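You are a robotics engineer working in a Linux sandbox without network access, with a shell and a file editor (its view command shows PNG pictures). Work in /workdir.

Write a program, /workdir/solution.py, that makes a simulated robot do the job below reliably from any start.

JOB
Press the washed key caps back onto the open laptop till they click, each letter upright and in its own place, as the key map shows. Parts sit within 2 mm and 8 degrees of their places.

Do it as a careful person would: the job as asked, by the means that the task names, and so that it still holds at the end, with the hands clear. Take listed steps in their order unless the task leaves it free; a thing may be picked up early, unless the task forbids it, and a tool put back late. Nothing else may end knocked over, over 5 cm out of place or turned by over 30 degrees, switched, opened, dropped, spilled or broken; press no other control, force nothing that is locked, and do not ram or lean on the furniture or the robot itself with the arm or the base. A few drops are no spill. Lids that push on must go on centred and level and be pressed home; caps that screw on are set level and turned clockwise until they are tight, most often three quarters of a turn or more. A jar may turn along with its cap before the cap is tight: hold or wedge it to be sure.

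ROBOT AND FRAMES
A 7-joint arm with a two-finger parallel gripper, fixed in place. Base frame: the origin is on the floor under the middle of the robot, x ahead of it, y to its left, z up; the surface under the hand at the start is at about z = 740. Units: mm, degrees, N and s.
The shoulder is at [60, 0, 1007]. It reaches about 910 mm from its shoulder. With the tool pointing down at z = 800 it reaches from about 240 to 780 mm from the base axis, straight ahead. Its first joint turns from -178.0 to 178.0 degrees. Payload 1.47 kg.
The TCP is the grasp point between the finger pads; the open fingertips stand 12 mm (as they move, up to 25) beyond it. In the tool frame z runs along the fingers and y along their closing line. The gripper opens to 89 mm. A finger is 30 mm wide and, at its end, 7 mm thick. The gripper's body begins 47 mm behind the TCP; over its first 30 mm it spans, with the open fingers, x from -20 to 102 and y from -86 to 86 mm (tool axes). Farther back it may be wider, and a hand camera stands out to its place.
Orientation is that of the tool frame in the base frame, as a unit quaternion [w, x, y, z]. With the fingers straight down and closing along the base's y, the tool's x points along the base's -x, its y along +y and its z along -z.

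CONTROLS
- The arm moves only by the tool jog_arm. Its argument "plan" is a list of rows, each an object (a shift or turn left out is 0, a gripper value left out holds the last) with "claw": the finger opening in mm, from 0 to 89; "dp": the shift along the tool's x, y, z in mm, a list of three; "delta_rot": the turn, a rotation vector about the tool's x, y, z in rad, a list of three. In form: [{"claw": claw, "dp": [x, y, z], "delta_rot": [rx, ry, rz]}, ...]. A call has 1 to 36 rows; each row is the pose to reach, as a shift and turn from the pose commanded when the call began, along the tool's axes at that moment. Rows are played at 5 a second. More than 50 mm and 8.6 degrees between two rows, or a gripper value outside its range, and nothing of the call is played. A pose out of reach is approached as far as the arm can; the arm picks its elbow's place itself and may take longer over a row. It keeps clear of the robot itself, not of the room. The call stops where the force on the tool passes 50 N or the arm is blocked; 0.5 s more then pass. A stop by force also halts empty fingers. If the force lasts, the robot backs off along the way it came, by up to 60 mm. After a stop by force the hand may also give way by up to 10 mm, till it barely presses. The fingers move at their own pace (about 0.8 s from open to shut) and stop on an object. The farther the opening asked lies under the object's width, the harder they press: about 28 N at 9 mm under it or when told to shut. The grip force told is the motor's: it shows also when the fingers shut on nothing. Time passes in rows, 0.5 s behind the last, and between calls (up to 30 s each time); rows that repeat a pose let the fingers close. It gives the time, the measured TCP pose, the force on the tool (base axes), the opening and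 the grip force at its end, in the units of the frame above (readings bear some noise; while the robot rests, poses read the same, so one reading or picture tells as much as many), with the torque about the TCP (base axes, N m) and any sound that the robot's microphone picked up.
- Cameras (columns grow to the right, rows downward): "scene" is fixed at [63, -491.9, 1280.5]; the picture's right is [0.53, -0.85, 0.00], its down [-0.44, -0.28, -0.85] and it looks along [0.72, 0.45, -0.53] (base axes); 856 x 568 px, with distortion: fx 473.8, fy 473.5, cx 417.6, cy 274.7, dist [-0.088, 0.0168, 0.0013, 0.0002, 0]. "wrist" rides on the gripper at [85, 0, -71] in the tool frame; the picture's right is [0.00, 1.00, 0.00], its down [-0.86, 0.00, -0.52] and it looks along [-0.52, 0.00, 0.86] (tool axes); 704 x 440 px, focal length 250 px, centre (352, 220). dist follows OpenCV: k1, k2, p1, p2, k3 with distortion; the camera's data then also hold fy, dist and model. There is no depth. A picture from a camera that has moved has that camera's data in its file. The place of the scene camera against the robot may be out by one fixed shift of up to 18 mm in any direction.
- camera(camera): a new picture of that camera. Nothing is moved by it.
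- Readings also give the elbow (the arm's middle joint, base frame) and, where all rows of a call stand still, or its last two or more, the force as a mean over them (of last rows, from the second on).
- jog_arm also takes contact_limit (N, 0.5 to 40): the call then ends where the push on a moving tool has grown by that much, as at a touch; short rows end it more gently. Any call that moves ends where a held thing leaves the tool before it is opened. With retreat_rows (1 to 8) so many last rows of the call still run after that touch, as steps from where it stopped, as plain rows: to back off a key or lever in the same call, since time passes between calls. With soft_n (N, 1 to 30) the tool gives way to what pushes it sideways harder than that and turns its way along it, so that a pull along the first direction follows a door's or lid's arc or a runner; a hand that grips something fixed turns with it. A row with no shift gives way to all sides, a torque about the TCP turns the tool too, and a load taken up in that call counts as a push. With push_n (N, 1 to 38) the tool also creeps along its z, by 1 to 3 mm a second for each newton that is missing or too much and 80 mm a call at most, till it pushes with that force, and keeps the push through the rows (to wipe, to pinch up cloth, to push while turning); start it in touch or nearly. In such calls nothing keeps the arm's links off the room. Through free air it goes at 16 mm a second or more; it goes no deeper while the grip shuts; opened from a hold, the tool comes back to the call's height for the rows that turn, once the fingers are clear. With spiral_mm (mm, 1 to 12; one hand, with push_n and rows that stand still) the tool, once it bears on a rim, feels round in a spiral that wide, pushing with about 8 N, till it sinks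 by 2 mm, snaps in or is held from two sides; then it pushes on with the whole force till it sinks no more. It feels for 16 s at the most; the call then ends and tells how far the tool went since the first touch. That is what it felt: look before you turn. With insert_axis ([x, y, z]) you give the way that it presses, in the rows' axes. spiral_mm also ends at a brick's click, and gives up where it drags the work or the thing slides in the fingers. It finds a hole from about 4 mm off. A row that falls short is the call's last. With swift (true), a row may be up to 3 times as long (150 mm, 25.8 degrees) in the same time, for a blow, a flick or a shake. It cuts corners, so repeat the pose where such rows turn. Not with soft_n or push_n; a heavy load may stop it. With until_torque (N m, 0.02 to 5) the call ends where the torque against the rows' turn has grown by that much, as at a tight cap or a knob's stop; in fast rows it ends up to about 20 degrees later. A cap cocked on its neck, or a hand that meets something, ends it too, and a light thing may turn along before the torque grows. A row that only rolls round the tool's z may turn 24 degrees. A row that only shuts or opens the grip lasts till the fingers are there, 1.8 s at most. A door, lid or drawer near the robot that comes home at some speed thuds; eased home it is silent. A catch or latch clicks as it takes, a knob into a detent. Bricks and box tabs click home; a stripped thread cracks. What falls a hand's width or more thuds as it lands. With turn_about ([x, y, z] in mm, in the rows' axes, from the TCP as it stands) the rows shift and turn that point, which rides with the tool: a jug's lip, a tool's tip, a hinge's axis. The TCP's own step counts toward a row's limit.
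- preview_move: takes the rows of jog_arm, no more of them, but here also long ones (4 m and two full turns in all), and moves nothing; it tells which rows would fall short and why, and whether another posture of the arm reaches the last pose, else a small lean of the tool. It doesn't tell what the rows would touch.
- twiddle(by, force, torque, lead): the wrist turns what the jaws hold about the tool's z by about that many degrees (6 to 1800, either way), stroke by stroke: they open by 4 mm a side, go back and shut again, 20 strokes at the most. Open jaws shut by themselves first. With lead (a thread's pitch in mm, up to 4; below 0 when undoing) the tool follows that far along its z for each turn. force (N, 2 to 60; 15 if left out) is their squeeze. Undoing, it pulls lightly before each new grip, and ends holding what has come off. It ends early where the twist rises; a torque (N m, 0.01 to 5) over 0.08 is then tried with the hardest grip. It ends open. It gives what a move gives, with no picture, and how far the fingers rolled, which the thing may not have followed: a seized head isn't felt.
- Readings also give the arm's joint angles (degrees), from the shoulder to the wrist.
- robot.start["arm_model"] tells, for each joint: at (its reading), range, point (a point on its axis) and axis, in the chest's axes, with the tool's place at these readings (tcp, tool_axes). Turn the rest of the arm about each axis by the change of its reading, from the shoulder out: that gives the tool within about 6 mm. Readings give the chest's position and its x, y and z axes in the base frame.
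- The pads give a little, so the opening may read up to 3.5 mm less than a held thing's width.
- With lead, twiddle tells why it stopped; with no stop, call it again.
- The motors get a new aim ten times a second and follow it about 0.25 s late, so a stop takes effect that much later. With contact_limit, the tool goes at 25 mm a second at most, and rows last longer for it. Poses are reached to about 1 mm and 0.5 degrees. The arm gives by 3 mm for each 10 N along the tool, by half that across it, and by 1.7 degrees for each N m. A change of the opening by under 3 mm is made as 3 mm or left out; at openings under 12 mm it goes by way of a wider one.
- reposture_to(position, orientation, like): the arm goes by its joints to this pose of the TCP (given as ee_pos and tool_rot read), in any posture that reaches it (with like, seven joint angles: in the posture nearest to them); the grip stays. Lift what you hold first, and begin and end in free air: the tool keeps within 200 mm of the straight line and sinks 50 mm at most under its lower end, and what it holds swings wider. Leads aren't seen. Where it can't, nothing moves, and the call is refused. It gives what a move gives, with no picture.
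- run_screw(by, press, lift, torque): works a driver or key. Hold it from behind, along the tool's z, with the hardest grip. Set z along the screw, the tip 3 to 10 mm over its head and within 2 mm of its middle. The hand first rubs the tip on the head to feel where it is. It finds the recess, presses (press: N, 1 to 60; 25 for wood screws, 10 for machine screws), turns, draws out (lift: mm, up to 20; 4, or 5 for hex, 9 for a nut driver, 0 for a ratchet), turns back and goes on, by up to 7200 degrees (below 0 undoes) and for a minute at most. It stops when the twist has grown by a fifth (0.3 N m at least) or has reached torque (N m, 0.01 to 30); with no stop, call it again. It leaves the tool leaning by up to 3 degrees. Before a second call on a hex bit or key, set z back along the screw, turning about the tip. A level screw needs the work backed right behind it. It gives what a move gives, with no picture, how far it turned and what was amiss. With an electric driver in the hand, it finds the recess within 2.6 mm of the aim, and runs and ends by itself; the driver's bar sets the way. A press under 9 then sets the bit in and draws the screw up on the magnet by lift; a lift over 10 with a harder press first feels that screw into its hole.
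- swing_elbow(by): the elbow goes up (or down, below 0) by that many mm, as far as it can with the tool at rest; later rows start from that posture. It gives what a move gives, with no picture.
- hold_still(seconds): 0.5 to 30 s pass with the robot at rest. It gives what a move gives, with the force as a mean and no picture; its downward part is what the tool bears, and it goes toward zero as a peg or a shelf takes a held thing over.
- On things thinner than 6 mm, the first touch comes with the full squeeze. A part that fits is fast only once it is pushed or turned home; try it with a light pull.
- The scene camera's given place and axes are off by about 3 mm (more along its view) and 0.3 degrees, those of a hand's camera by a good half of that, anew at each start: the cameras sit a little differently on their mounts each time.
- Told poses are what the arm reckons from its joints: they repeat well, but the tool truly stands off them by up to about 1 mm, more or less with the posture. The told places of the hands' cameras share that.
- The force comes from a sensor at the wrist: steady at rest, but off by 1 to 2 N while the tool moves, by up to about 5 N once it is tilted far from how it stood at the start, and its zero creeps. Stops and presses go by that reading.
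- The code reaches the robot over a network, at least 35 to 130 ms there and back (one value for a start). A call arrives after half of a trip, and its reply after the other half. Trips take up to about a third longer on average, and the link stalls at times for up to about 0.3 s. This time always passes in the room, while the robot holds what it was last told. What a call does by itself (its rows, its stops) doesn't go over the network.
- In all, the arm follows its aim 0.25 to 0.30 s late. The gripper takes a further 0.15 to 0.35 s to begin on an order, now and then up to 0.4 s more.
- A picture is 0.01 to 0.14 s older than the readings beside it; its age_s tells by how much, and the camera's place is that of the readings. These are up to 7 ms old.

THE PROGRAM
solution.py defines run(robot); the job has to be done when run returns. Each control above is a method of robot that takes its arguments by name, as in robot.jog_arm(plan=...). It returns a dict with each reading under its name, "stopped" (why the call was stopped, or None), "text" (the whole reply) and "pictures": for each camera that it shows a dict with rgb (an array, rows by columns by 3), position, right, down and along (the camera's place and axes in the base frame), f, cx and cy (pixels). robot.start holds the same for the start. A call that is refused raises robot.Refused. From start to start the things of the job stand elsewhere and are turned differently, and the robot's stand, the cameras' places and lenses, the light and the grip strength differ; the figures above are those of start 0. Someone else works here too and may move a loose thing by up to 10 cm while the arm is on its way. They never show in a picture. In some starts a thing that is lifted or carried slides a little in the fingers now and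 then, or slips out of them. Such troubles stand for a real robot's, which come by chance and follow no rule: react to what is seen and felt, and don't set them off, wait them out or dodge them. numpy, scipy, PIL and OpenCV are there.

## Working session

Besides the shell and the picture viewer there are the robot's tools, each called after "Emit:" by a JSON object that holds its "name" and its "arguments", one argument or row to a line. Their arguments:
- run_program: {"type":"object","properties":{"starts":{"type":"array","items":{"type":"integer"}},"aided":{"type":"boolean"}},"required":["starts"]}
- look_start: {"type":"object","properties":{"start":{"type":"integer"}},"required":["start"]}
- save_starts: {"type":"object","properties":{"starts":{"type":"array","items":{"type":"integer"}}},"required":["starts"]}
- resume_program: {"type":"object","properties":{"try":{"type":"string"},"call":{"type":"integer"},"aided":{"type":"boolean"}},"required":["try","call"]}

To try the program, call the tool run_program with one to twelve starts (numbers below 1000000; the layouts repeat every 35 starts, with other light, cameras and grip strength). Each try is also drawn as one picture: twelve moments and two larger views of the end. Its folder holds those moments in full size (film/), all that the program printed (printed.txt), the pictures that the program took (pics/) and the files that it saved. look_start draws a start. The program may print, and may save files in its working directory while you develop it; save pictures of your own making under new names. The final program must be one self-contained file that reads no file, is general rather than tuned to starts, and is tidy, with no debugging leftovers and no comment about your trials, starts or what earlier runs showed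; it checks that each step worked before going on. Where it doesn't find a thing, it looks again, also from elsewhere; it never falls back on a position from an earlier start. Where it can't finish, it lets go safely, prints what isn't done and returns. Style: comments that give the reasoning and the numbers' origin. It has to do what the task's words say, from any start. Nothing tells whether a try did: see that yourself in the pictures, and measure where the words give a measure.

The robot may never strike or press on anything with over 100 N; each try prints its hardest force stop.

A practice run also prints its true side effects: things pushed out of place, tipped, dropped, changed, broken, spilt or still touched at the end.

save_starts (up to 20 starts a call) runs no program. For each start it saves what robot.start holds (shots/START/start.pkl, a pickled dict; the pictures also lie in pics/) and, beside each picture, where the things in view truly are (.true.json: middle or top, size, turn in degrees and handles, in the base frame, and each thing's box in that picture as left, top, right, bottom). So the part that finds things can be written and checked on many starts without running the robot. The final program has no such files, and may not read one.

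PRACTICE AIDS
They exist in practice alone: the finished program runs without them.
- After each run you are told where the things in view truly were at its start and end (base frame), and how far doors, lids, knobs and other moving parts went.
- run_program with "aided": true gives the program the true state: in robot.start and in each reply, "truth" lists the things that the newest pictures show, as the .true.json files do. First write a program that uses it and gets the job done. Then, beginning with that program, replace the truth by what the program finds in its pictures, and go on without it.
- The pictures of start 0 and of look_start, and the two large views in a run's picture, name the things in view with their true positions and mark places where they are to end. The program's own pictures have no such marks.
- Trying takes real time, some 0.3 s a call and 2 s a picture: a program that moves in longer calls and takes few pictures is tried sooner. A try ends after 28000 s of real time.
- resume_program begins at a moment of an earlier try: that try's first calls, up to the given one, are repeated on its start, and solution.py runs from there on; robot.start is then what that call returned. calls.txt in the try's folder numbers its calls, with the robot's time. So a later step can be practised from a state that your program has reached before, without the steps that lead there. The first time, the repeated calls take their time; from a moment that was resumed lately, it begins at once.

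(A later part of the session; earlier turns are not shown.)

```bash
cd /workdir; ls; ls dev runs | head -80; wc dev/core.py; cat dev/core.py | head -420
```

```text
dev
out
pics
runs
shots
solution.py
start0
dev:
__pycache__
core.py
core_v1.py
held.py
kin.py
lib.py
mont.py
show.py
t1.py
t2.py
t3.py
t3b.py
t4.py
t5.py
t6.py
t7.py
t8.py
vis.py

runs:
002_start1
004_start0
005_start0
006_start0
007_start0
008_start0
009_start0
010_start1
010_start2
010_start24
010_start3
011_start1
011_start2
011_start24
011_start3
011_start4
011_start5
011_start6
011_start7
012_start21
012_start6
012_start7
012_start8
013_start10
013_start11
013_start12
013_start13
013_start14
013_start15
013_start16
013_start17
013_start18
013_start19
013_start20
013_start9
  757  3876 35520 dev/core.py
"""Put the washed key caps back on the laptop, using the hand camera alone."""
import math
from typing import NamedTuple

import cv2
import numpy as np
from scipy.ndimage import maximum_filter
from scipy.optimize import least_squares
from scipy.spatial.transform import Rotation

UP = np.array([0.0, 0.0, 1.0])
DBG = lambda *a: print(*a, file=open("log.txt", "a"))  # DBG

# ---- The laptop, in its own frame: origin on the cross of Q's seat, x toward the screen, y left.
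PITCH = 19.0
SEATS = {letter: np.array([-PITCH * row, -PITCH * (column + stagger), 0.0])
         for row, (letters, stagger) in enumerate((("QWERT", 0), ("ASDFG", 0.25), ("ZXCVB", 0.75)))
         for column, letter in enumerate(letters)}
LETTERS = list(SEATS)
MIDDLE = SEATS["D"]
KEY_TOP = 2.0
LOOSE_TOP = 3.2
PALM_REST = np.array([-100.0, 10.0, -6.7])
SEAT_OVER_TABLE = 20.6
TABLE = 740.0
PEG_TOP = -1.1
STATIONS = [(-60, 140), (-60, 220), (110, 220), (110, 140), (-170, 180), (-60, 40), (-30, -50)]

# ---- The hand
TIP = 24.5
HALF_FINGER = 15.0
GRIP_DEPTH = 5.0
CAP = 16.0
WIDE, OPEN, PINCH, LET_GO = 89.0, 24.0, 12.0, 22.0
CARRY = 15.0
UPPER_ARM, FOREARM, WRIST_OFFSET, FLANGE = 297.7, 351.2, 76.0, 247.0
FOREARM_KINK = math.radians(12.7)

GLYPHS = {
    "Q": (1.6, -2.3, 6.2, "0,2.6 -0.1,4.3 -1.1,5.2 -3,5.8 -4.6,4.5 -5.1,2.8 -4.6,1.1 -3.7,0.4 -2,-0.2 -0.2,1.2 0.2,3.1 / -2.1,-1 -1.2,-1.9 -0.4,-1.6"),
    "W": (1.4, -1.1, 5.3, "-5.3,5.2 -3.6,-2 -1.8,5.8 0.1,-1.9 1.6,5.1"),
    "E": (1.9, -2.2, 6.4, "0.7,5.6 -4.4,5.7 -4.4,-1.5 0.8,-1.4 / -4.5,2.1 0.2,2.2"),
    "R": (1.9, -2.2, 6.1, "-4.5,-2.2 -4.6,5.4 -0.7,5.3 0.7,4.4 0.8,2.9 -0.7,1.5 -4.7,1.8 / -1.2,1.5 1.1,-2.1"),
    "T": (2, -2.2, 6.3, "-5.4,5.7 0.2,5.8 / -2.6,5.8 -2.6,-2.1"),
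    "A": (1.8, -2, 6.3, "-5.4,-1.8 -2.3,6.8 0.8,-1.8 / -4.3,0.9 -0.4,0.8"),
    "S": (1.8, -2.2, 6.2, "0,4.6 -1.6,5.7 -3.5,5.7 -4.9,4.2 -4.5,2.8 0,1.4 0.3,-0.2 -1.2,-1.7 -3.7,-1.4 -5.1,-0.3"),
    "D": (1.9, -1.9, 6.2, "-4.4,-1.3 -4.4,5.7 -1.4,5.6 0.5,4.3 1.1,2.2 0.4,0 -1.5,-1.3 -4.5,-1.3"),
    "F": (1.9, -2.5, 6.1, "0,5.4 -4.7,5.5 -4.6,-2.5 / -4.8,1.4 -0.2,1.5"),
    "G": (1.7, -1.9, 5.9, "0.4,4.1 -1.5,5.4 -3.8,4.7 -4.9,3.4 -4.9,0.7 -3.9,-0.7 -1.6,-1.5 0.7,-0.4 0.8,1.5 -1.2,1.6"),
    "Z": (1.7, -1.9, 6.6, "-4.6,5.8 0.3,5.8 -5.1,-1.1 0.5,-1.1"),
    "X": (1.9, -2.4, 6.3, "-5.2,5.8 0.4,-1.9 / 0.2,5.9 -5.5,-2"),
    "C": (2, -2.6, 7.2, "0.7,3.9 -0.7,4.9 -2.8,5 -4.3,4.1 -5,2.4 -4.8,-0.1 -3.6,-1.4 -1.3,-2.1 0.8,-0.5"),
    "V": (1.9, -2, 6.5, "-5.4,6.2 -2.4,-2.3 0.6,6.6"),
    "B": (1.9, -1.8, 6.6, "-4.7,-1.1 -4.8,5.9 -1.4,5.9 0.2,5 0.4,4.2 -0.7,2.6 0.8,1.1 0.6,-0.1 -1.1,-1.1 -4.8,-0.9 / -4.8,2.6 -2.2,2.5"),
}


class Trouble(Exception):
    """A step did not work out; the caller looks again and retries."""


def wrap(angle):
    return (angle + 180.0) % 360.0 - 180.0


def turn(axis, angle):
    return Rotation.from_euler(axis, angle, degrees=True).as_matrix()


class Frame(NamedTuple):
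    """A level frame: x points along the heading yaw (a letter's 'up'), y to its left."""
    origin: np.ndarray
    yaw: float

    def at(self, local):
        return self.origin + np.asarray(local, float) @ turn("z", self.yaw).T

    def local(self, point):
        return (point - self.origin) @ turn("z", self.yaw)

    def moved(self, local, yaw=0.0):
        return Frame(self.at(local), self.yaw + yaw)


class Pose(NamedTuple):
    """A pose of the tool."""
    tcp: np.ndarray
    yaw: float
    lean: float

    @property
    def axes(self):
        return turn("z", self.yaw) @ turn("y", -self.lean) @ np.diag([-1.0, 1.0, -1.0])

    def at(self, local):
        return self.tcp + np.asarray(local, float) @ self.axes.T

    def shifted(self, by):
        return self._replace(tcp=self.tcp + by)

    def toward(self, other, share):
        return Pose(*(a + (b - a) * share for a, b in zip(self, other)))

    def differs(self, other):
        return np.linalg.norm(self.tcp - other.tcp) + abs(self.yaw - other.yaw) + abs(self.lean - other.lean) > 0.5

    @property
    def low_edge(self):
        return self.at([HALF_FINGER * np.sign(self.lean), 0, TIP])

    def with_edge_at(self, height):
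        return self.shifted((height - self.low_edge[2]) * UP)


def pose_for(local, point, yaw, lean):
    """The pose that brings a point of the tool frame to a point of the base frame."""
    return Pose(point - Pose(np.zeros(3), yaw, lean).at(local), yaw, lean)


def tool_axes(reading):
    w, x, y, z = reading["tool_rot"]
    return Rotation.from_quat([x, y, z, w]).as_matrix()


# ---------------------------------------------------------------------------------- pictures
class View:
    def __init__(self, picture, reading, mount):
        self.picture, self.reading = picture, reading
        self.tcp, self.tool = np.array(reading["ee_pos"], float), tool_axes(reading)
        self.told_axes = np.column_stack([picture[k] for k in ("right", "down", "along")])
        self.lens = np.array([[picture["f"], 0, picture["cx"] - 0.5],
                              [0, picture["f"], picture["cy"] - 0.5], [0, 0, 1]])
        rgb = picture["rgb"].astype(np.float32)
        self.grey = rgb.mean(2)
        self.red = rgb[..., 0] - rgb[..., 1]
        self.light = 2 * rgb.max(2) - rgb.min(2)
        self.remount(mount)

    def remount(self, mount):
        self.position = self.tcp + self.tool @ mount[:3]
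        self.matrix = self.lens @ (self.told_axes @ Rotation.from_rotvec(mount[3:]).as_matrix()).T

    def project(self, points):
        p = (points - self.position) @ self.matrix.T
        return p[..., :2] / p[..., 2:]

    def along_ray(self, point, height):
        ray = point - self.position
        return self.position + ray * (height - self.position[2]) / ray[2]

    def flatten(self, image, frame, half, scale):
        size = int(round(2 * half * scale))
        edge = (size - 1) / 2 / scale
        corner = frame.at([edge, edge, 0])
        forward, left, _ = turn("z", frame.yaw).T
        warp = self.matrix @ np.column_stack([-left / scale, -forward / scale, corner - self.position])
        return cv2.warpPerspective(image, warp, (size, size),
                                   flags=cv2.INTER_CUBIC | cv2.WARP_INVERSE_MAP)


def plane_grid(half, scale):
    size = int(round(2 * half * scale))
    ticks = ((size - 1) / 2 - np.arange(size)) / scale
    return np.meshgrid(ticks, ticks, indexing="ij")


def draw(shape, half, scale, blur):
    """Template of shape(x, y), drawn finely, blurred by blur mm and sampled at scale px/mm."""
    fine = shape(*plane_grid(half, 4 * scale)).astype(np.float32)
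    fine = cv2.GaussianBlur(fine, (0, 0), 4 * scale * blur, borderType=cv2.BORDER_REPLICATE)
    return cv2.resize(fine, None, fx=0.25, fy=0.25, interpolation=cv2.INTER_AREA)


def box(x, y, half_x, half_y):
    return (abs(x) < half_x) & (abs(y) < half_y)


def glyph_shape(letter):
    width, bottom, top, strokes = GLYPHS[letter]

    def shape(x, y):
        at = -y + 1j * x
        ink = np.zeros(x.shape, bool)
        for stroke in strokes.split("/"):
            points = [complex(*map(float, pair.split(","))) for pair in stroke.split()]
                ink |= abs(at - a - np.clip(((at - a) / (b - a)).real, 0, 1) * (b - a)) < width / 2
        return ink & (x > bottom) & (x < top)
    return shape


def cross_shape(x, y):
    return box(x, y, 2.4, 0.6) | box(x, y, 0.6, 2.4)


def around_seats(shape):
    return lambda x, y: sum(shape(x - dx, y - dy) for dx, dy, _ in (s - MIDDLE for s in SEATS.values()))


def keyboard_shape(x, y):
    seats = around_seats(lambda x, y: box(x, y, 6.5, 6.5))(x, y)
    return seats + 0.4 * ((x < -49) | (x > 49))


FINE, COARSE = 3.0, 0.4
LETTER_PICTURES = {letter: [draw(glyph_shape(letter), 7, FINE, blur) for blur in (0.4, 0.7, 1.0)]
                   for letter in LETTERS}
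CROSS_PICTURE = draw(cross_shape, 4, FINE, 0.5)
CROSSES_PICTURE = draw(around_seats(cross_shape), 56, 1.0, 1.2)
KEYBOARD_PICTURE = draw(keyboard_shape, 75, COARSE, 2.0)
GLYPH_MIDDLE = np.array([2.1, 2.2, 0.0])


def vertex(values, i):
    """Offset of a sampled peak from its highest sample i."""
    if not 0 < i < len(values) - 1:
        return 0.0
    a, b, c = values[i - 1:i + 2]
    return 0.5 * (a - c) / min(a - 2 * b + c, -1e-9)


def correlate(flat, template):
    """Normalised correlation; a floor of 2 grey levels keeps blank areas from scoring."""
    even = np.full(template.shape, 1 / template.size, np.float32)
    flat = flat - flat.mean()
    mean, square = (cv2.matchTemplate(f, even, cv2.TM_CCORR) for f in (flat, flat * flat))
    unit = (template - template.mean()) / template.std() / template.size
    return cv2.matchTemplate(flat, unit, cv2.TM_CCORR) / np.sqrt(np.maximum(square - mean * mean, 0) + 4)


def match(view, image, templates, scale, guess, reach, turns=(0.0,)):
    """Best (correlation, frame) of the templates within reach mm of guess, at the given turns."""
    found = []
    for angle in turns:
        frame = guess._replace(yaw=guess.yaw + angle)
        flat = view.flatten(image, frame, len(templates[0]) / scale / 2 + reach, scale)
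        scores = max((correlate(flat, t) for t in templates), key=np.max)
        row, column = np.unravel_index(scores.argmax(), scores.shape)
        peak = np.array([row + vertex(scores[:, column], row), column + vertex(scores[row], column)])
        x, y = ((len(scores) - 1) / 2 - peak) / scale
        found.append((float(scores.max()), frame.moved([x, y, 0])))
    best = int(np.argmax([score for score, _ in found]))
    score, frame = found[best]
    if len(turns) > 2:
        frame = frame._replace(yaw=frame.yaw + vertex([s for s, _ in found], best) * (turns[1] - turns[0]))
    return score, frame


def match_letter(view, letter, guess, reach, turns=(0.0,)):
    return match(view, view.light, LETTER_PICTURES[letter], FINE, guess, reach, turns)


def match_cross(view, guess, reach):
    return match(view, view.red, [CROSS_PICTURE], FINE, guess, reach)


def glyph_spots(view, centre, half):
    """Places that look like a light mark on a dark ground, strongest first."""
    frame = Frame(centre, 0.0)
    flat = view.flatten(view.light, frame, half, 1.0)
    ground = cv2.morphologyEx(flat, cv2.MORPH_OPEN, cv2.getStructuringElement(cv2.MORPH_ELLIPSE, (11, 11)))
    ink = cv2.GaussianBlur((flat - ground) / (np.maximum(ground, 0) + 40), (0, 0), 2.5)
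    peaks = (ink == maximum_filter(ink, 9)) & (ink > 0.15)
    x, y = plane_grid(half, 1.0)
    order = np.argsort(-ink[peaks])
    return frame.at(np.column_stack([x[peaks], y[peaks], 0 * x[peaks]])[order])


def read_cap(view, spot):
    """(correlation, letter, frame) of the cap whose letter lies at spot."""
    bank = np.array([t.ravel() - t.mean() for letter in LETTERS for t in LETTER_PICTURES[letter]])
    bank /= np.linalg.norm(bank, axis=1, keepdims=True)
    shape = LETTER_PICTURES[LETTERS[0]][0].shape
    rough = {}
    for yaw in np.arange(0.0, 360.0, 10.0):
        frame = Frame(spot, yaw).moved(-GLYPH_MIDDLE)
        flat = view.flatten(view.light, frame, 9, FINE)
        windows = np.lib.stride_tricks.sliding_window_view(flat, shape)[::2, ::2].reshape(-1, bank.shape[1])
        windows = windows - windows.mean(1, keepdims=True)
        scores = (windows @ bank.T) / (np.linalg.norm(windows, axis=1, keepdims=True) + 1e-6)
        for letter, score in zip(LETTERS, scores.max(0).reshape(len(LETTERS), -1).max(1)):
            if score > rough.get(letter, (-2,))[0]:
                rough[letter] = score, frame
    fits = []
    for letter in sorted(rough, key=lambda k: -rough[k][0])[:3]:
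        score, frame = match_letter(view, letter, rough[letter][1], 3, np.arange(-9.0, 10, 3))
        fits.append((score, letter, frame))
    return max(fits, key=lambda fit: fit[0])


def triangulate(views, points):
    """The point nearest to the rays from the views through the points, and how far they miss it."""
    rays = [(p - v.position) / np.linalg.norm(p - v.position) for v, p in zip(views, points)]
    across = [np.eye(3) - np.outer(r, r) for r in rays]
    point = np.linalg.solve(sum(across), sum(a @ v.position for a, v in zip(across, views)))
    return point, max(np.linalg.norm(a @ (point - v.position)) for a, v in zip(across, views))


# --------------------------------------------------------------------------------------- arm
class Posture(NamedTuple):
    stretch: float
    bend: float
    roll: float


class Arm:
    def __init__(self, robot):
        self.robot = robot
        self.reading = start = robot.start
        self.shoulder = (np.array(start["chest position"])
                         + np.array(start["arm_model"]["point"][0]) @ np.array(start["chest axes"]))
        self.mount = np.r_[(start["pictures"]["wrist"]["position"] - start["ee_pos"]) @ tool_axes(start),
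                           np.zeros(3)]
        self.snaps = 0
        self.adopt_reading()
        self.home = self.pose

    def return_to_start(self):
        self.move(self.home)

    def bearing(self, point):
        x, y, _ = point - self.shoulder
        return math.degrees(math.atan2(y, x))

    def adopt_reading(self):
        axes, tcp = tool_axes(self.reading), np.array(self.reading["ee_pos"], float)
        yaw = math.degrees(math.atan2(-axes[0, 1], axes[1, 1]))
        natural = self.bearing(tcp) - 180 - self.reading["joint angles"][6]
        self.pose = Pose(tcp, natural + wrap(yaw - natural), math.degrees(math.asin(-axes[2, 0])))
        self.axes = axes

    @property
    def measured(self):
        return self.pose._replace(tcp=np.array(self.reading["ee_pos"], float))

    def posture(self, pose):
        """What the arm needs for a pose with its elbow up: the share of its full stretch, the
        bend of its wrist and the roll of its last joint."""
        axes = pose.axes
        wrist = flange = pose.at([0, 0, -FLANGE]) - self.shoulder
        for _ in range(3):
            reach = np.linalg.norm(wrist)
            cosine = (reach ** 2 + FOREARM ** 2 - UPPER_ARM ** 2) / (2 * reach * FOREARM)
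            slope = math.asin(wrist[2] / reach) - math.acos(min(1.0, cosine)) - FOREARM_KINK
            forearm = np.r_[math.cos(slope) * wrist[:2] / np.hypot(*wrist[:2]), math.sin(slope)] @ axes
            wrist = flange - WRIST_OFFSET * axes[:, :2] @ forearm[:2] / np.hypot(*forearm[:2])
        natural = self.bearing(pose.tcp) - 180 - pose.yaw
        return Posture(np.linalg.norm(wrist) / (UPPER_ARM + FOREARM), math.degrees(math.acos(forearm[2])),
                       natural + wrap(math.degrees(math.atan2(-forearm[1], forearm[0])) - natural))

    def row(self, pose):
        return {"dp": ((pose.tcp - self.pose.tcp) @ self.axes).tolist(),
                "delta_rot": Rotation.from_matrix(self.axes.T @ pose.axes).as_rotvec().tolist()}

    def steps(self, route, step, angle=8.0):
        poses, last = [], self.pose
        for goal in route:
            count = max(1, math.ceil(np.linalg.norm(goal.tcp - last.tcp) / step),
                        math.ceil(math.hypot(goal.yaw - last.yaw, goal.lean - last.lean) / angle))
            poses += [last.toward(goal, (i + 1) / count) for i in range(count)]
            last = goal
        return poses

    def reaches(self, route):
        plan = [self.row(p) for p in self.steps(route, 1000.0, 120.0)]
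        try:
            return "fall short" not in self.robot.preview_move(plan=plan)["text"]
        except self.robot.Refused:
            return False

    def note(self, reading):
        self.reading = reading
        self.snaps += any(word in str(reading.get("heard", "")) for word in ("snap", "click"))

    def move(self, *route, step=45.0, claw=None, linger=0, touch=None):
        poses = self.steps(route, step)
        poses += poses[-1:] * linger
        for first in range(0, len(poses), 36):
            part, begin = poses[first:first + 36], self.pose
            plan = [self.row(p) | ({} if claw is None else {"claw": claw}) for p in part]
            self.note(self.robot.jog_arm(plan=plan, **({"contact_limit": touch} if touch else {})))
            stopped = self.reading["stopped"]
            if stopped and touch and "as was asked" in stopped:
                way = part[-1].tcp - begin.tcp
                self.pose = begin.toward(part[-1], (self.measured.tcp - begin.tcp) @ way / (way @ way))
                self.axes = self.pose.axes
                return True
            if stopped or "out of reach" in self.reading["text"]:
                text = self.reading["text"]
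                self.adopt_reading()
                raise Trouble(f"the arm stopped short ({stopped or 'out of reach'})")
            self.pose, self.axes = part[-1], part[-1].axes
        return False

    def raise_elbow(self):
        if abs(self.reading["joint angles"][2]) > 35:
            self.note(self.robot.swing_elbow(by=250))
            DBG("elbow", self.reading["joint angles"], self.reading["elbow"], (self.measured.tcp - self.pose.tcp).round(1))

    def settle(self):
        self.note(self.robot.hold_still(seconds=0.5))

    def grip(self, opening):
        self.move(self.pose, claw=opening, linger=2)
        return self.reading["width"]

    def aim(self, goal, tolerance=0.5):
        """Go to goal, then take out what the arm misses it by."""
        self.move(goal.shifted(self.pose.tcp - self.measured.tcp), step=4.0, linger=1)
        for _ in range(2):
            miss = goal.tcp - self.measured.tcp
            if np.linalg.norm(miss) < tolerance:
                break
            self.move(self.pose.shifted(miss), linger=1)

    def look(self):
        self.settle()
        shot = self.robot.camera(camera="wrist")
        view = View(shot["pictures"]["wrist"], self.reading, self.mount)
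        self.reading["truth"] = shot.get("truth")  # DBG
```

```bash
cd /workdir; sed -n 420,760p dev/core.py
```

```text
        self.reading["truth"] = shot.get("truth")  # DBG
        self.n = getattr(self, "n", 0) + 1; DBG("look", self.n, round(self.reading["clock"])); __import__("pickle").dump((view.picture, {k: v for k, v in self.reading.items() if k != "pictures"}, self.mount.copy()), open(f"v{self.n}.pkl", "wb"))  # DBG
        return view


# --------------------------------------------------------------------------------------- job
class Grasp(NamedTuple):
    pick: Pose
    place: Pose
    hold: np.ndarray


def windings(pose):
    return [pose._replace(yaw=wrap(pose.yaw) + n) for n in (-720, -360, 0, 360)]


class Job:
    def __init__(self, robot):
        self.arm = Arm(robot)
        self.laptop = None
        self.caps = {}
        self.done = set()

    def seat(self, letter, height=0.0):
        return self.laptop.moved(SEATS[letter] + height * UP)

    # ---- moving among the things
    def is_clear(self, pose, opening):
        half = 42 + opening / 2
        outline = [[x, side * y, z] for side in (-1, -0.5, 0, 0.5, 1) for x, y, z in (
            (15, opening / 2 + 10, TIP), (-15, opening / 2 + 10, TIP), (20, half, -47), (-20, half, -47),
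            (102, 30, -47), (110, 30, -77), (60, 30, -77), (-75, 30, -90), (-40, half, -90))]
        x, y, z = self.laptop.local(pose.at(outline)).T
        in_screen = (y < 55) & (y > -260) & (x > 40) & (z < np.minimum((x - 45) * 0.88, 132) + 6)
        in_map = (x > 215 + 0.35 * (z + 20)) & (z < 260)
        return not (in_screen | in_map).any()

    def can_take(self, pose, opening=OPEN):
        stretch, bend, roll = self.arm.posture(pose)
        return stretch < 0.982 and bend > 17 and abs(roll) < 195 and self.is_clear(pose, opening)

    def effort(self, begin, pose):
        stretch, bend, roll = self.arm.posture(pose)
        return (abs(pose.yaw - begin.yaw) + 4 * max(0.0, abs(roll) - 150) + 10 * max(0.0, 28 - bend)
                + 8000 * max(0.0, stretch - 0.955))

    def route(self, begin, goal, opening=OPEN):
        def raised(pose):
            return pose.with_edge_at(max(pose.low_edge[2], self.laptop.origin[2] + CARRY))

        def drawn_back(pose):
            beyond = max(0.0, self.laptop.local(pose.low_edge)[0] + 20)
            return pose.shifted(-beyond * turn("z", self.laptop.yaw)[:, 0])

        def upright(pose):
            return raised(pose._replace(lean=0.0))
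        first, last = raised(begin), raised(goal)
        near = drawn_back(first), drawn_back(last)
        for between in ([], [upright(first), upright(last)], near, [near[0], *map(upright, near), near[1]]):
            stops = [first, *between, last]
            if all(self.can_take(a.toward(b, share), opening) for a, b in zip(stops, stops[1:])
                   for share in np.linspace(0.1, 0.9, 9) if a.differs(b)):
                break
        return [p for p, before in zip(stops, [begin] + stops) if p.differs(before) and p.differs(goal)] + [goal]

    def go_to_any(self, poses, opening, linger=0):
        """poses: (extra cost, pose)"""
        arm = self.arm
        arm.raise_elbow()
        ways = [(cost + self.effort(arm.pose, p), p) for cost, pose in poses for p in windings(pose)
                if self.can_take(p, opening)]
        for _, pose in sorted(ways, key=lambda way: way[0])[:12]:
            route = self.route(arm.pose, pose, max(opening, arm.reading["width"]))
            if arm.reaches(route):
                return arm.move(*route, claw=opening, linger=linger)
        raise Trouble("no posture reaches the place")

    def look_down_on(self, point, sides, height):
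        poses = []
        for side in sides:
            yaw = self.laptop.yaw + side
            for lean in (-20.0, -10.0, 0.0, 10.0):
                for back in range(0, 181, 30):
                    over = Frame(point + height * UP, self.arm.bearing(point)).at([-back, 0, 0])
                    eye = Frame(over, yaw).at([-height * math.tan(math.radians(15 + lean)), 0, 0])
                    pose = pose_for(self.arm.mount[:3], eye, yaw, lean)
                    if pose.low_edge[2] > self.laptop.origin[2] + CARRY:
                        poses.append((5 * (lean + 20) + 4 * back, pose))
        self.go_to_any(poses, WIDE)
        return self.arm.look()

    # ---- the laptop
    def overviews(self):
        arm = self.arm
        yield View(arm.robot.start["pictures"]["wrist"], arm.robot.start, arm.mount)
        arm.return_to_start()
        high = arm.pose.shifted(max(0.0, TABLE + 350 - arm.pose.tcp[2]) * UP)
        arm.move(high)
        for angle in (-25.0, -50.0, 25.0):
            arm.move(Pose(Frame(arm.shoulder, angle).at(high.tcp - arm.shoulder), high.yaw + angle, 0.0))
            yield arm.look()
            arm.move(high)

    def crosses(self, view):
        _, middle = match(view, view.red, [CROSSES_PICTURE], 1.0, self.laptop.moved(MIDDLE), 30,
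                          np.arange(-9.0, 10, 1.5))
        laptop = middle.moved(-MIDDLE)
        fits = {k: match_cross(view, laptop.moved(s), 5) for k, s in SEATS.items()}
        return laptop, {k: view.project(frame.origin) for k, (score, frame) in fits.items() if score > 0.7}

    def fit_laptop(self, sightings, height_error):
        told, first = self.arm.mount, self.laptop

        def errors(p):
            laptop, mount, out = first.moved(p[:3], p[3]), told + p[4:10], []
            for (view, pixels), slip in zip(sightings, p[10:].reshape(-1, 3)):
                view.remount(mount)
                seats = laptop.at([SEATS[k] for k in pixels]) + slip
                out.append((view.project(seats) - list(pixels.values())).ravel() / 0.15)
            return np.concatenate(out + [p[2:3] / height_error, p[4:7] / 2.0, p[7:10] / 0.003, p[10:] / 0.2])
        fit = least_squares(errors, np.zeros(10 + 3 * len(sightings)), loss="soft_l1", x_scale="jac")
        DBG("fit", np.round(fit.x[:10], 3).tolist(), np.sqrt(np.mean(fit.fun ** 2)).round(2))
        return first.moved(fit.x[:3], fit.x[3]), told + fit.x[4:10]

    def find_laptop(self):
        arm = self.arm
        for view in self.overviews():
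            ahead = Frame(np.r_[view.tcp[:2], TABLE + SEAT_OVER_TABLE], arm.bearing(view.tcp)).moved([150, 0, 0])
            score, middle = match(view, view.grey, [KEYBOARD_PICTURE], COARSE, ahead, 650,
                                  np.arange(-90.0, 90, 4))
            DBG("keyboard", score, middle)
            if score < 0.45:
                continue
            if abs(wrap(middle.yaw - arm.bearing(middle.origin))) > 90:
                middle = middle._replace(yaw=middle.yaw + 180)
            self.laptop = middle._replace(yaw=wrap(middle.yaw)).moved(-MIDDLE)
            view = self.look_down_on(middle.origin, (90, 180, 270), 170.0)
            self.laptop, pixels = self.crosses(view)
            DBG("crosses", len(pixels))
            if len(pixels) >= 12:
                self.laptop, _ = self.fit_laptop([(view, pixels)], 20.0)
                return
        raise Trouble("the keyboard's bare seats are not to be seen")

    def calibrate(self):
        arm, rest = self.arm, self.laptop.at(PALM_REST)
        self.go_to_any([(0, pose_for([0, 0, TIP], rest + 10 * UP, self.laptop.yaw + side, 0.0))
                        for side in (90, 180, 270)], CAP, linger=3)
        if not arm.move(arm.pose.shifted(-20 * UP), step=0.7, touch=2.0):
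            raise Trouble("the palm rest is not where the pictures put it")
        arm.move(arm.pose.shifted(-1.0 * UP), linger=1)
        DBG("touch error", arm.measured.low_edge[2] - rest[2], arm.reading["wrist_force"])
        self.laptop = self.laptop.moved((arm.measured.low_edge[2] - rest[2]) * UP)
        arm.move(arm.pose.shifted(25 * UP), step=12.0)

        sightings = []
        for side in (270, 180, 90) if arm.posture(arm.pose).roll < 0 else (90, 180, 270):
            view = self.look_down_on(self.laptop.at(MIDDLE), [side + 0], 135.0)
            pixels = self.crosses(view)[1]
            if len(pixels) >= 8:
                sightings.append((view, pixels))
        DBG("seen", [len(p) for _, p in sightings])
        if len(sightings) < 2:
            raise Trouble("too few seats seen to measure the keyboard")
        self.laptop, arm.mount = self.fit_laptop(sightings, 0.1)
        DBG(self.laptop)

    def laptop_in(self, view):
        """The laptop's frame as this view has it."""
        shifts = []
        for letter in LETTERS:
            if letter in self.done:
                guess = self.seat(letter, KEY_TOP)
                score, frame = match_letter(view, letter, guess, 3)
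            else:
                guess = self.seat(letter)
                score, frame = match_cross(view, guess, 3)
            if score > 0.8:
                shifts.append(frame.origin - guess.origin)
        DBG("marks", len(shifts), np.median(shifts, 0).round(2) if shifts else None, np.std(shifts, 0).round(2) if shifts else None)
        shift = np.median(shifts, 0) if len(shifts) >= 2 else np.zeros(3)
        return Frame(self.laptop.origin + shift, self.laptop.yaw)

    # ---- the caps
    def may_be_cap(self, top):
        x, y, z = local = self.laptop.local(top)
        if not (-165 < x < 50 and -256 < y < 56):
            return -18 < z < 8
        if -68 < x < 30 and -240 < y < 40 and z < KEY_TOP + 3:
            return any(np.linalg.norm((local - SEATS[k])[:2]) < 8 for k in LETTERS if k not in self.done)
        return -4 < z < 13

    def survey(self, station):
        """Read the caps round a point and measure them from two places."""
        arm, point = self.arm, self.laptop.at([*station, PEG_TOP])
        one = self.look_down_on(point, (90, 270), 160.0)
        arm.move(arm.pose.shifted(-55 * turn("z", self.laptop.yaw)[:, 0]))
        two = arm.look()
        found = {}
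        for first, second in ((one, two), (two, one)):
            for spot in glyph_spots(first, point, 110):
                score, letter, frame = read_cap(first, spot)
                if score < 0.88 or letter in self.done or score < found.get(letter, (0,))[0]:
                    continue
                again, other = max((match_letter(second, letter, frame._replace(origin=first.along_ray(frame.origin, z)), 2)
                                    for z in point[2] + np.arange(-18, 14, 4)), key=lambda fit: fit[0])
                top, miss = triangulate([first, second], [frame.origin, other.origin])
                DBG("  read", letter, round(score, 3), round(again, 3), round(miss, 2), self.laptop.local(top).round(1), self.may_be_cap(top))
                if again > 0.85 and miss < 1.0 and self.may_be_cap(top):
                    if abs(top[2] - point[2]) < 2.0:
                        top = (frame.origin + second.along_ray(other.origin, point[2])) / 2
                    found[letter] = score, Frame(top, frame.yaw)
        for letter, (score, frame) in found.items():
            if score > self.caps.get(letter, (0,))[0]:
                DBG("cap", letter, round(score, 3), frame.origin.round(1), round(wrap(frame.yaw), 1))
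                self.caps[letter] = score, frame

    def search(self):
        self.caps.clear()
        for station in STATIONS:
            self.survey(station)
            if len(self.caps) + len(self.done) == len(LETTERS):
                return

    def plan_grasp(self, letter, cap):
        arm, ways = self.arm, []
        for lean in (0.0, 8.0, -8.0, 12.0, -12.0, 15.0, -15.0):
            hold = np.array([(HALF_FINGER - CAP / 2) * np.sign(lean), 0, TIP - GRIP_DEPTH])
            for side in (0, 90, 180, 270):
                picks, places = ([p for p in windings(pose_for(hold, frame.origin, frame.yaw + side, lean))
                                  if self.can_take(p)] for frame in (cap, self.seat(letter, 8)))
                ways += [(12 * abs(lean) + 0.5 * self.effort(arm.pose, a) + self.effort(a, b), Grasp(a, b, hold))
                         for a in picks for b in places]
        for _, grasp in sorted(ways, key=lambda way: way[0])[:12]:
            if arm.reaches(self.route(arm.pose, grasp.pick) + self.route(grasp.pick, grasp.place)):
                return grasp
        raise Trouble("no grasp reaches both the cap and its seat")

    def pick(self, letter):
        arm, (_, cap) = self.arm, self.caps.pop(letter)
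        arm.raise_elbow()
        grasp = self.plan_grasp(letter, cap)
        DBG("grasp", letter, round(grasp.pick.yaw), round(grasp.place.yaw), grasp.pick.lean, np.round(arm.posture(grasp.pick), 2), np.round(arm.posture(grasp.place), 2))
        arm.move(*self.route(arm.pose, grasp.pick.with_edge_at(cap.origin[2] + 8), arm.reading["width"]), claw=OPEN)
        view = arm.look()
        fits = {k: match_letter(view, k, cap, 4, np.arange(-8.0, 9, 4)) for k in LETTERS}
        score, seen = fits[letter]
        DBG("hover", round(score, 3), "rival", round(max(f[0] for k, f in fits.items() if k != letter), 3), cap.local(seen.origin).round(2), round(seen.yaw - cap.yaw, 1), arm.reading["joint angles"])
        if (score < max(0.65, max(fit[0] for fit in fits.values()) - 0.02)
                or np.linalg.norm(seen.origin - cap.origin) > 3.0):
            raise Trouble("the cap is not where it was")
        goal = grasp.pick.shifted(seen.origin - cap.origin)
        arm.aim(goal.with_edge_at(cap.origin[2] + 2), tolerance=0.8)
        if arm.move(arm.pose.shifted((goal.tcp[2] - arm.measured.tcp[2]) * UP), step=2.0, touch=4.0, linger=1):
            DBG("met", arm.measured.tcp[2] - goal.tcp[2])
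            if arm.measured.tcp[2] > goal.tcp[2] + 2.0:
                raise Trouble("the fingers met something beside the cap")
            arm.move(arm.pose.shifted(0.7 * UP), linger=1)
        width = arm.grip(PINCH)
        hold = (seen.origin - arm.measured.tcp) @ arm.axes
        DBG("grip", width, arm.reading["gripper_force"], hold.round(2), arm.reading["wrist_force"])
        arm.move(arm.pose.shifted(8 * UP), step=3.0)
        if abs(arm.reading["width"] - CAP) > 2:
            raise Trouble("the cap is not in the fingers")
        return grasp._replace(hold=hold * [1, 0, 1])

    def place(self, letter, grasp):
        arm = self.arm
        floor = self.laptop.origin[2] + KEY_TOP + 0.8
        arm.move(*self.route(arm.pose, grasp.place.with_edge_at(floor + 7)), step=30.0)
        view = arm.look()
        expected = Frame(arm.measured.at(grasp.hold), self.laptop.yaw)
        score, cap = match_letter(view, letter, expected, 5, np.arange(-8.0, 9, 4))
        DBG("held", round(score, 3), ((cap.origin - expected.origin) @ arm.axes).round(2), round(cap.yaw - expected.yaw, 1), arm.reading["width"], arm.reading["joint angles"])
        if score < 0.65 or abs(arm.reading["width"] - CAP) > 2:
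            raise Trouble("the cap has left the fingers")
        centre = (cap.origin + expected.origin) / 2
        goal = arm.measured.shifted((self.laptop_in(view).at(SEATS[letter]) - centre) * [1, 1, 0])
        arm.aim(goal.with_edge_at(floor + 3.5))
        touched = arm.move(arm.pose.shifted((floor - arm.measured.low_edge[2]) * UP), step=1.0, touch=3.0, linger=1)
        DBG("set", touched, (arm.measured.tcp - goal.with_edge_at(floor).tcp).round(2), arm.reading["wrist_force"])
        arm.grip(LET_GO)
        arm.move(arm.pose.shifted(12 * UP), step=6.0)

    def lies_on_seat(self, letter, view, laptop, height):
        seat = laptop.moved(SEATS[letter] + height * UP)
        score, cap = match_letter(view, letter, seat, 4, np.arange(-12.0, 13, 4))
        DBG("seated", letter, round(score, 3), seat.local(cap.origin).round(2), round(cap.yaw - seat.yaw, 1))
        return score > 0.7 and np.linalg.norm(cap.origin - seat.origin) < 1.8

    def press(self, letter, snaps):
        arm, over = self.arm, self.seat(letter, LOOSE_TOP + 9).origin
        self.go_to_any([(0, pose_for([HALF_FINGER * np.sign(lean), 0, TIP], over, arm.pose.yaw + a, lean))
                        for lean in (15.0, -15.0) for a in (0, 30, -30, 60, -60, 90, -90)], 0.0, linger=1)
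        arm.move(arm.pose.shifted(over - arm.measured.low_edge - 7 * UP), step=4.0)
        for force in (9.0, 16.0, 26.0):
            top = arm.pose
            arm.move(top.shifted(-(6 + force) * UP), step=0.9, touch=force)
            DBG("press", force, arm.snaps - snaps, self.seat(letter).local(arm.measured.low_edge).round(2), arm.reading["wrist_force"], arm.reading.get("heard"))
            arm.move(top)
            if arm.snaps > snaps:
                return
        raise Trouble("the cap did not click")

    def fit(self, letter):
        grasp = self.pick(letter)
        snaps = self.arm.snaps
        self.place(letter, grasp)
        view = self.arm.look()
        if not self.lies_on_seat(letter, view, self.laptop_in(view), LOOSE_TOP):
            raise Trouble("the cap does not lie on its seat")
        self.press(letter, snaps)
        self.done.add(letter)

    def run(self):
        self.find_laptop()
        self.calibrate()
        for _ in range(4):
            if len(self.done) == len(LETTERS):
                break
            self.search()
            for letter in LETTERS:
                if letter in self.caps:
                    try:
                        self.fit(letter)
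                    except Trouble as trouble:
                        print(f"{letter}: {trouble}")
                        DBG(f"TROUBLE {letter}: {trouble}")
                        self.arm.grip(OPEN)
                        self.arm.move(self.arm.pose.shifted(20 * UP))
        view = self.look_down_on(self.laptop.at(MIDDLE), (90, 180, 270), 150.0)
        laptop = self.laptop_in(view)
        good = [k for k in LETTERS if self.lies_on_seat(k, view, laptop, KEY_TOP) and k in self.done]
        print("done:", "".join(good), len(good))


def run(robot):
    Job(robot).run()
```

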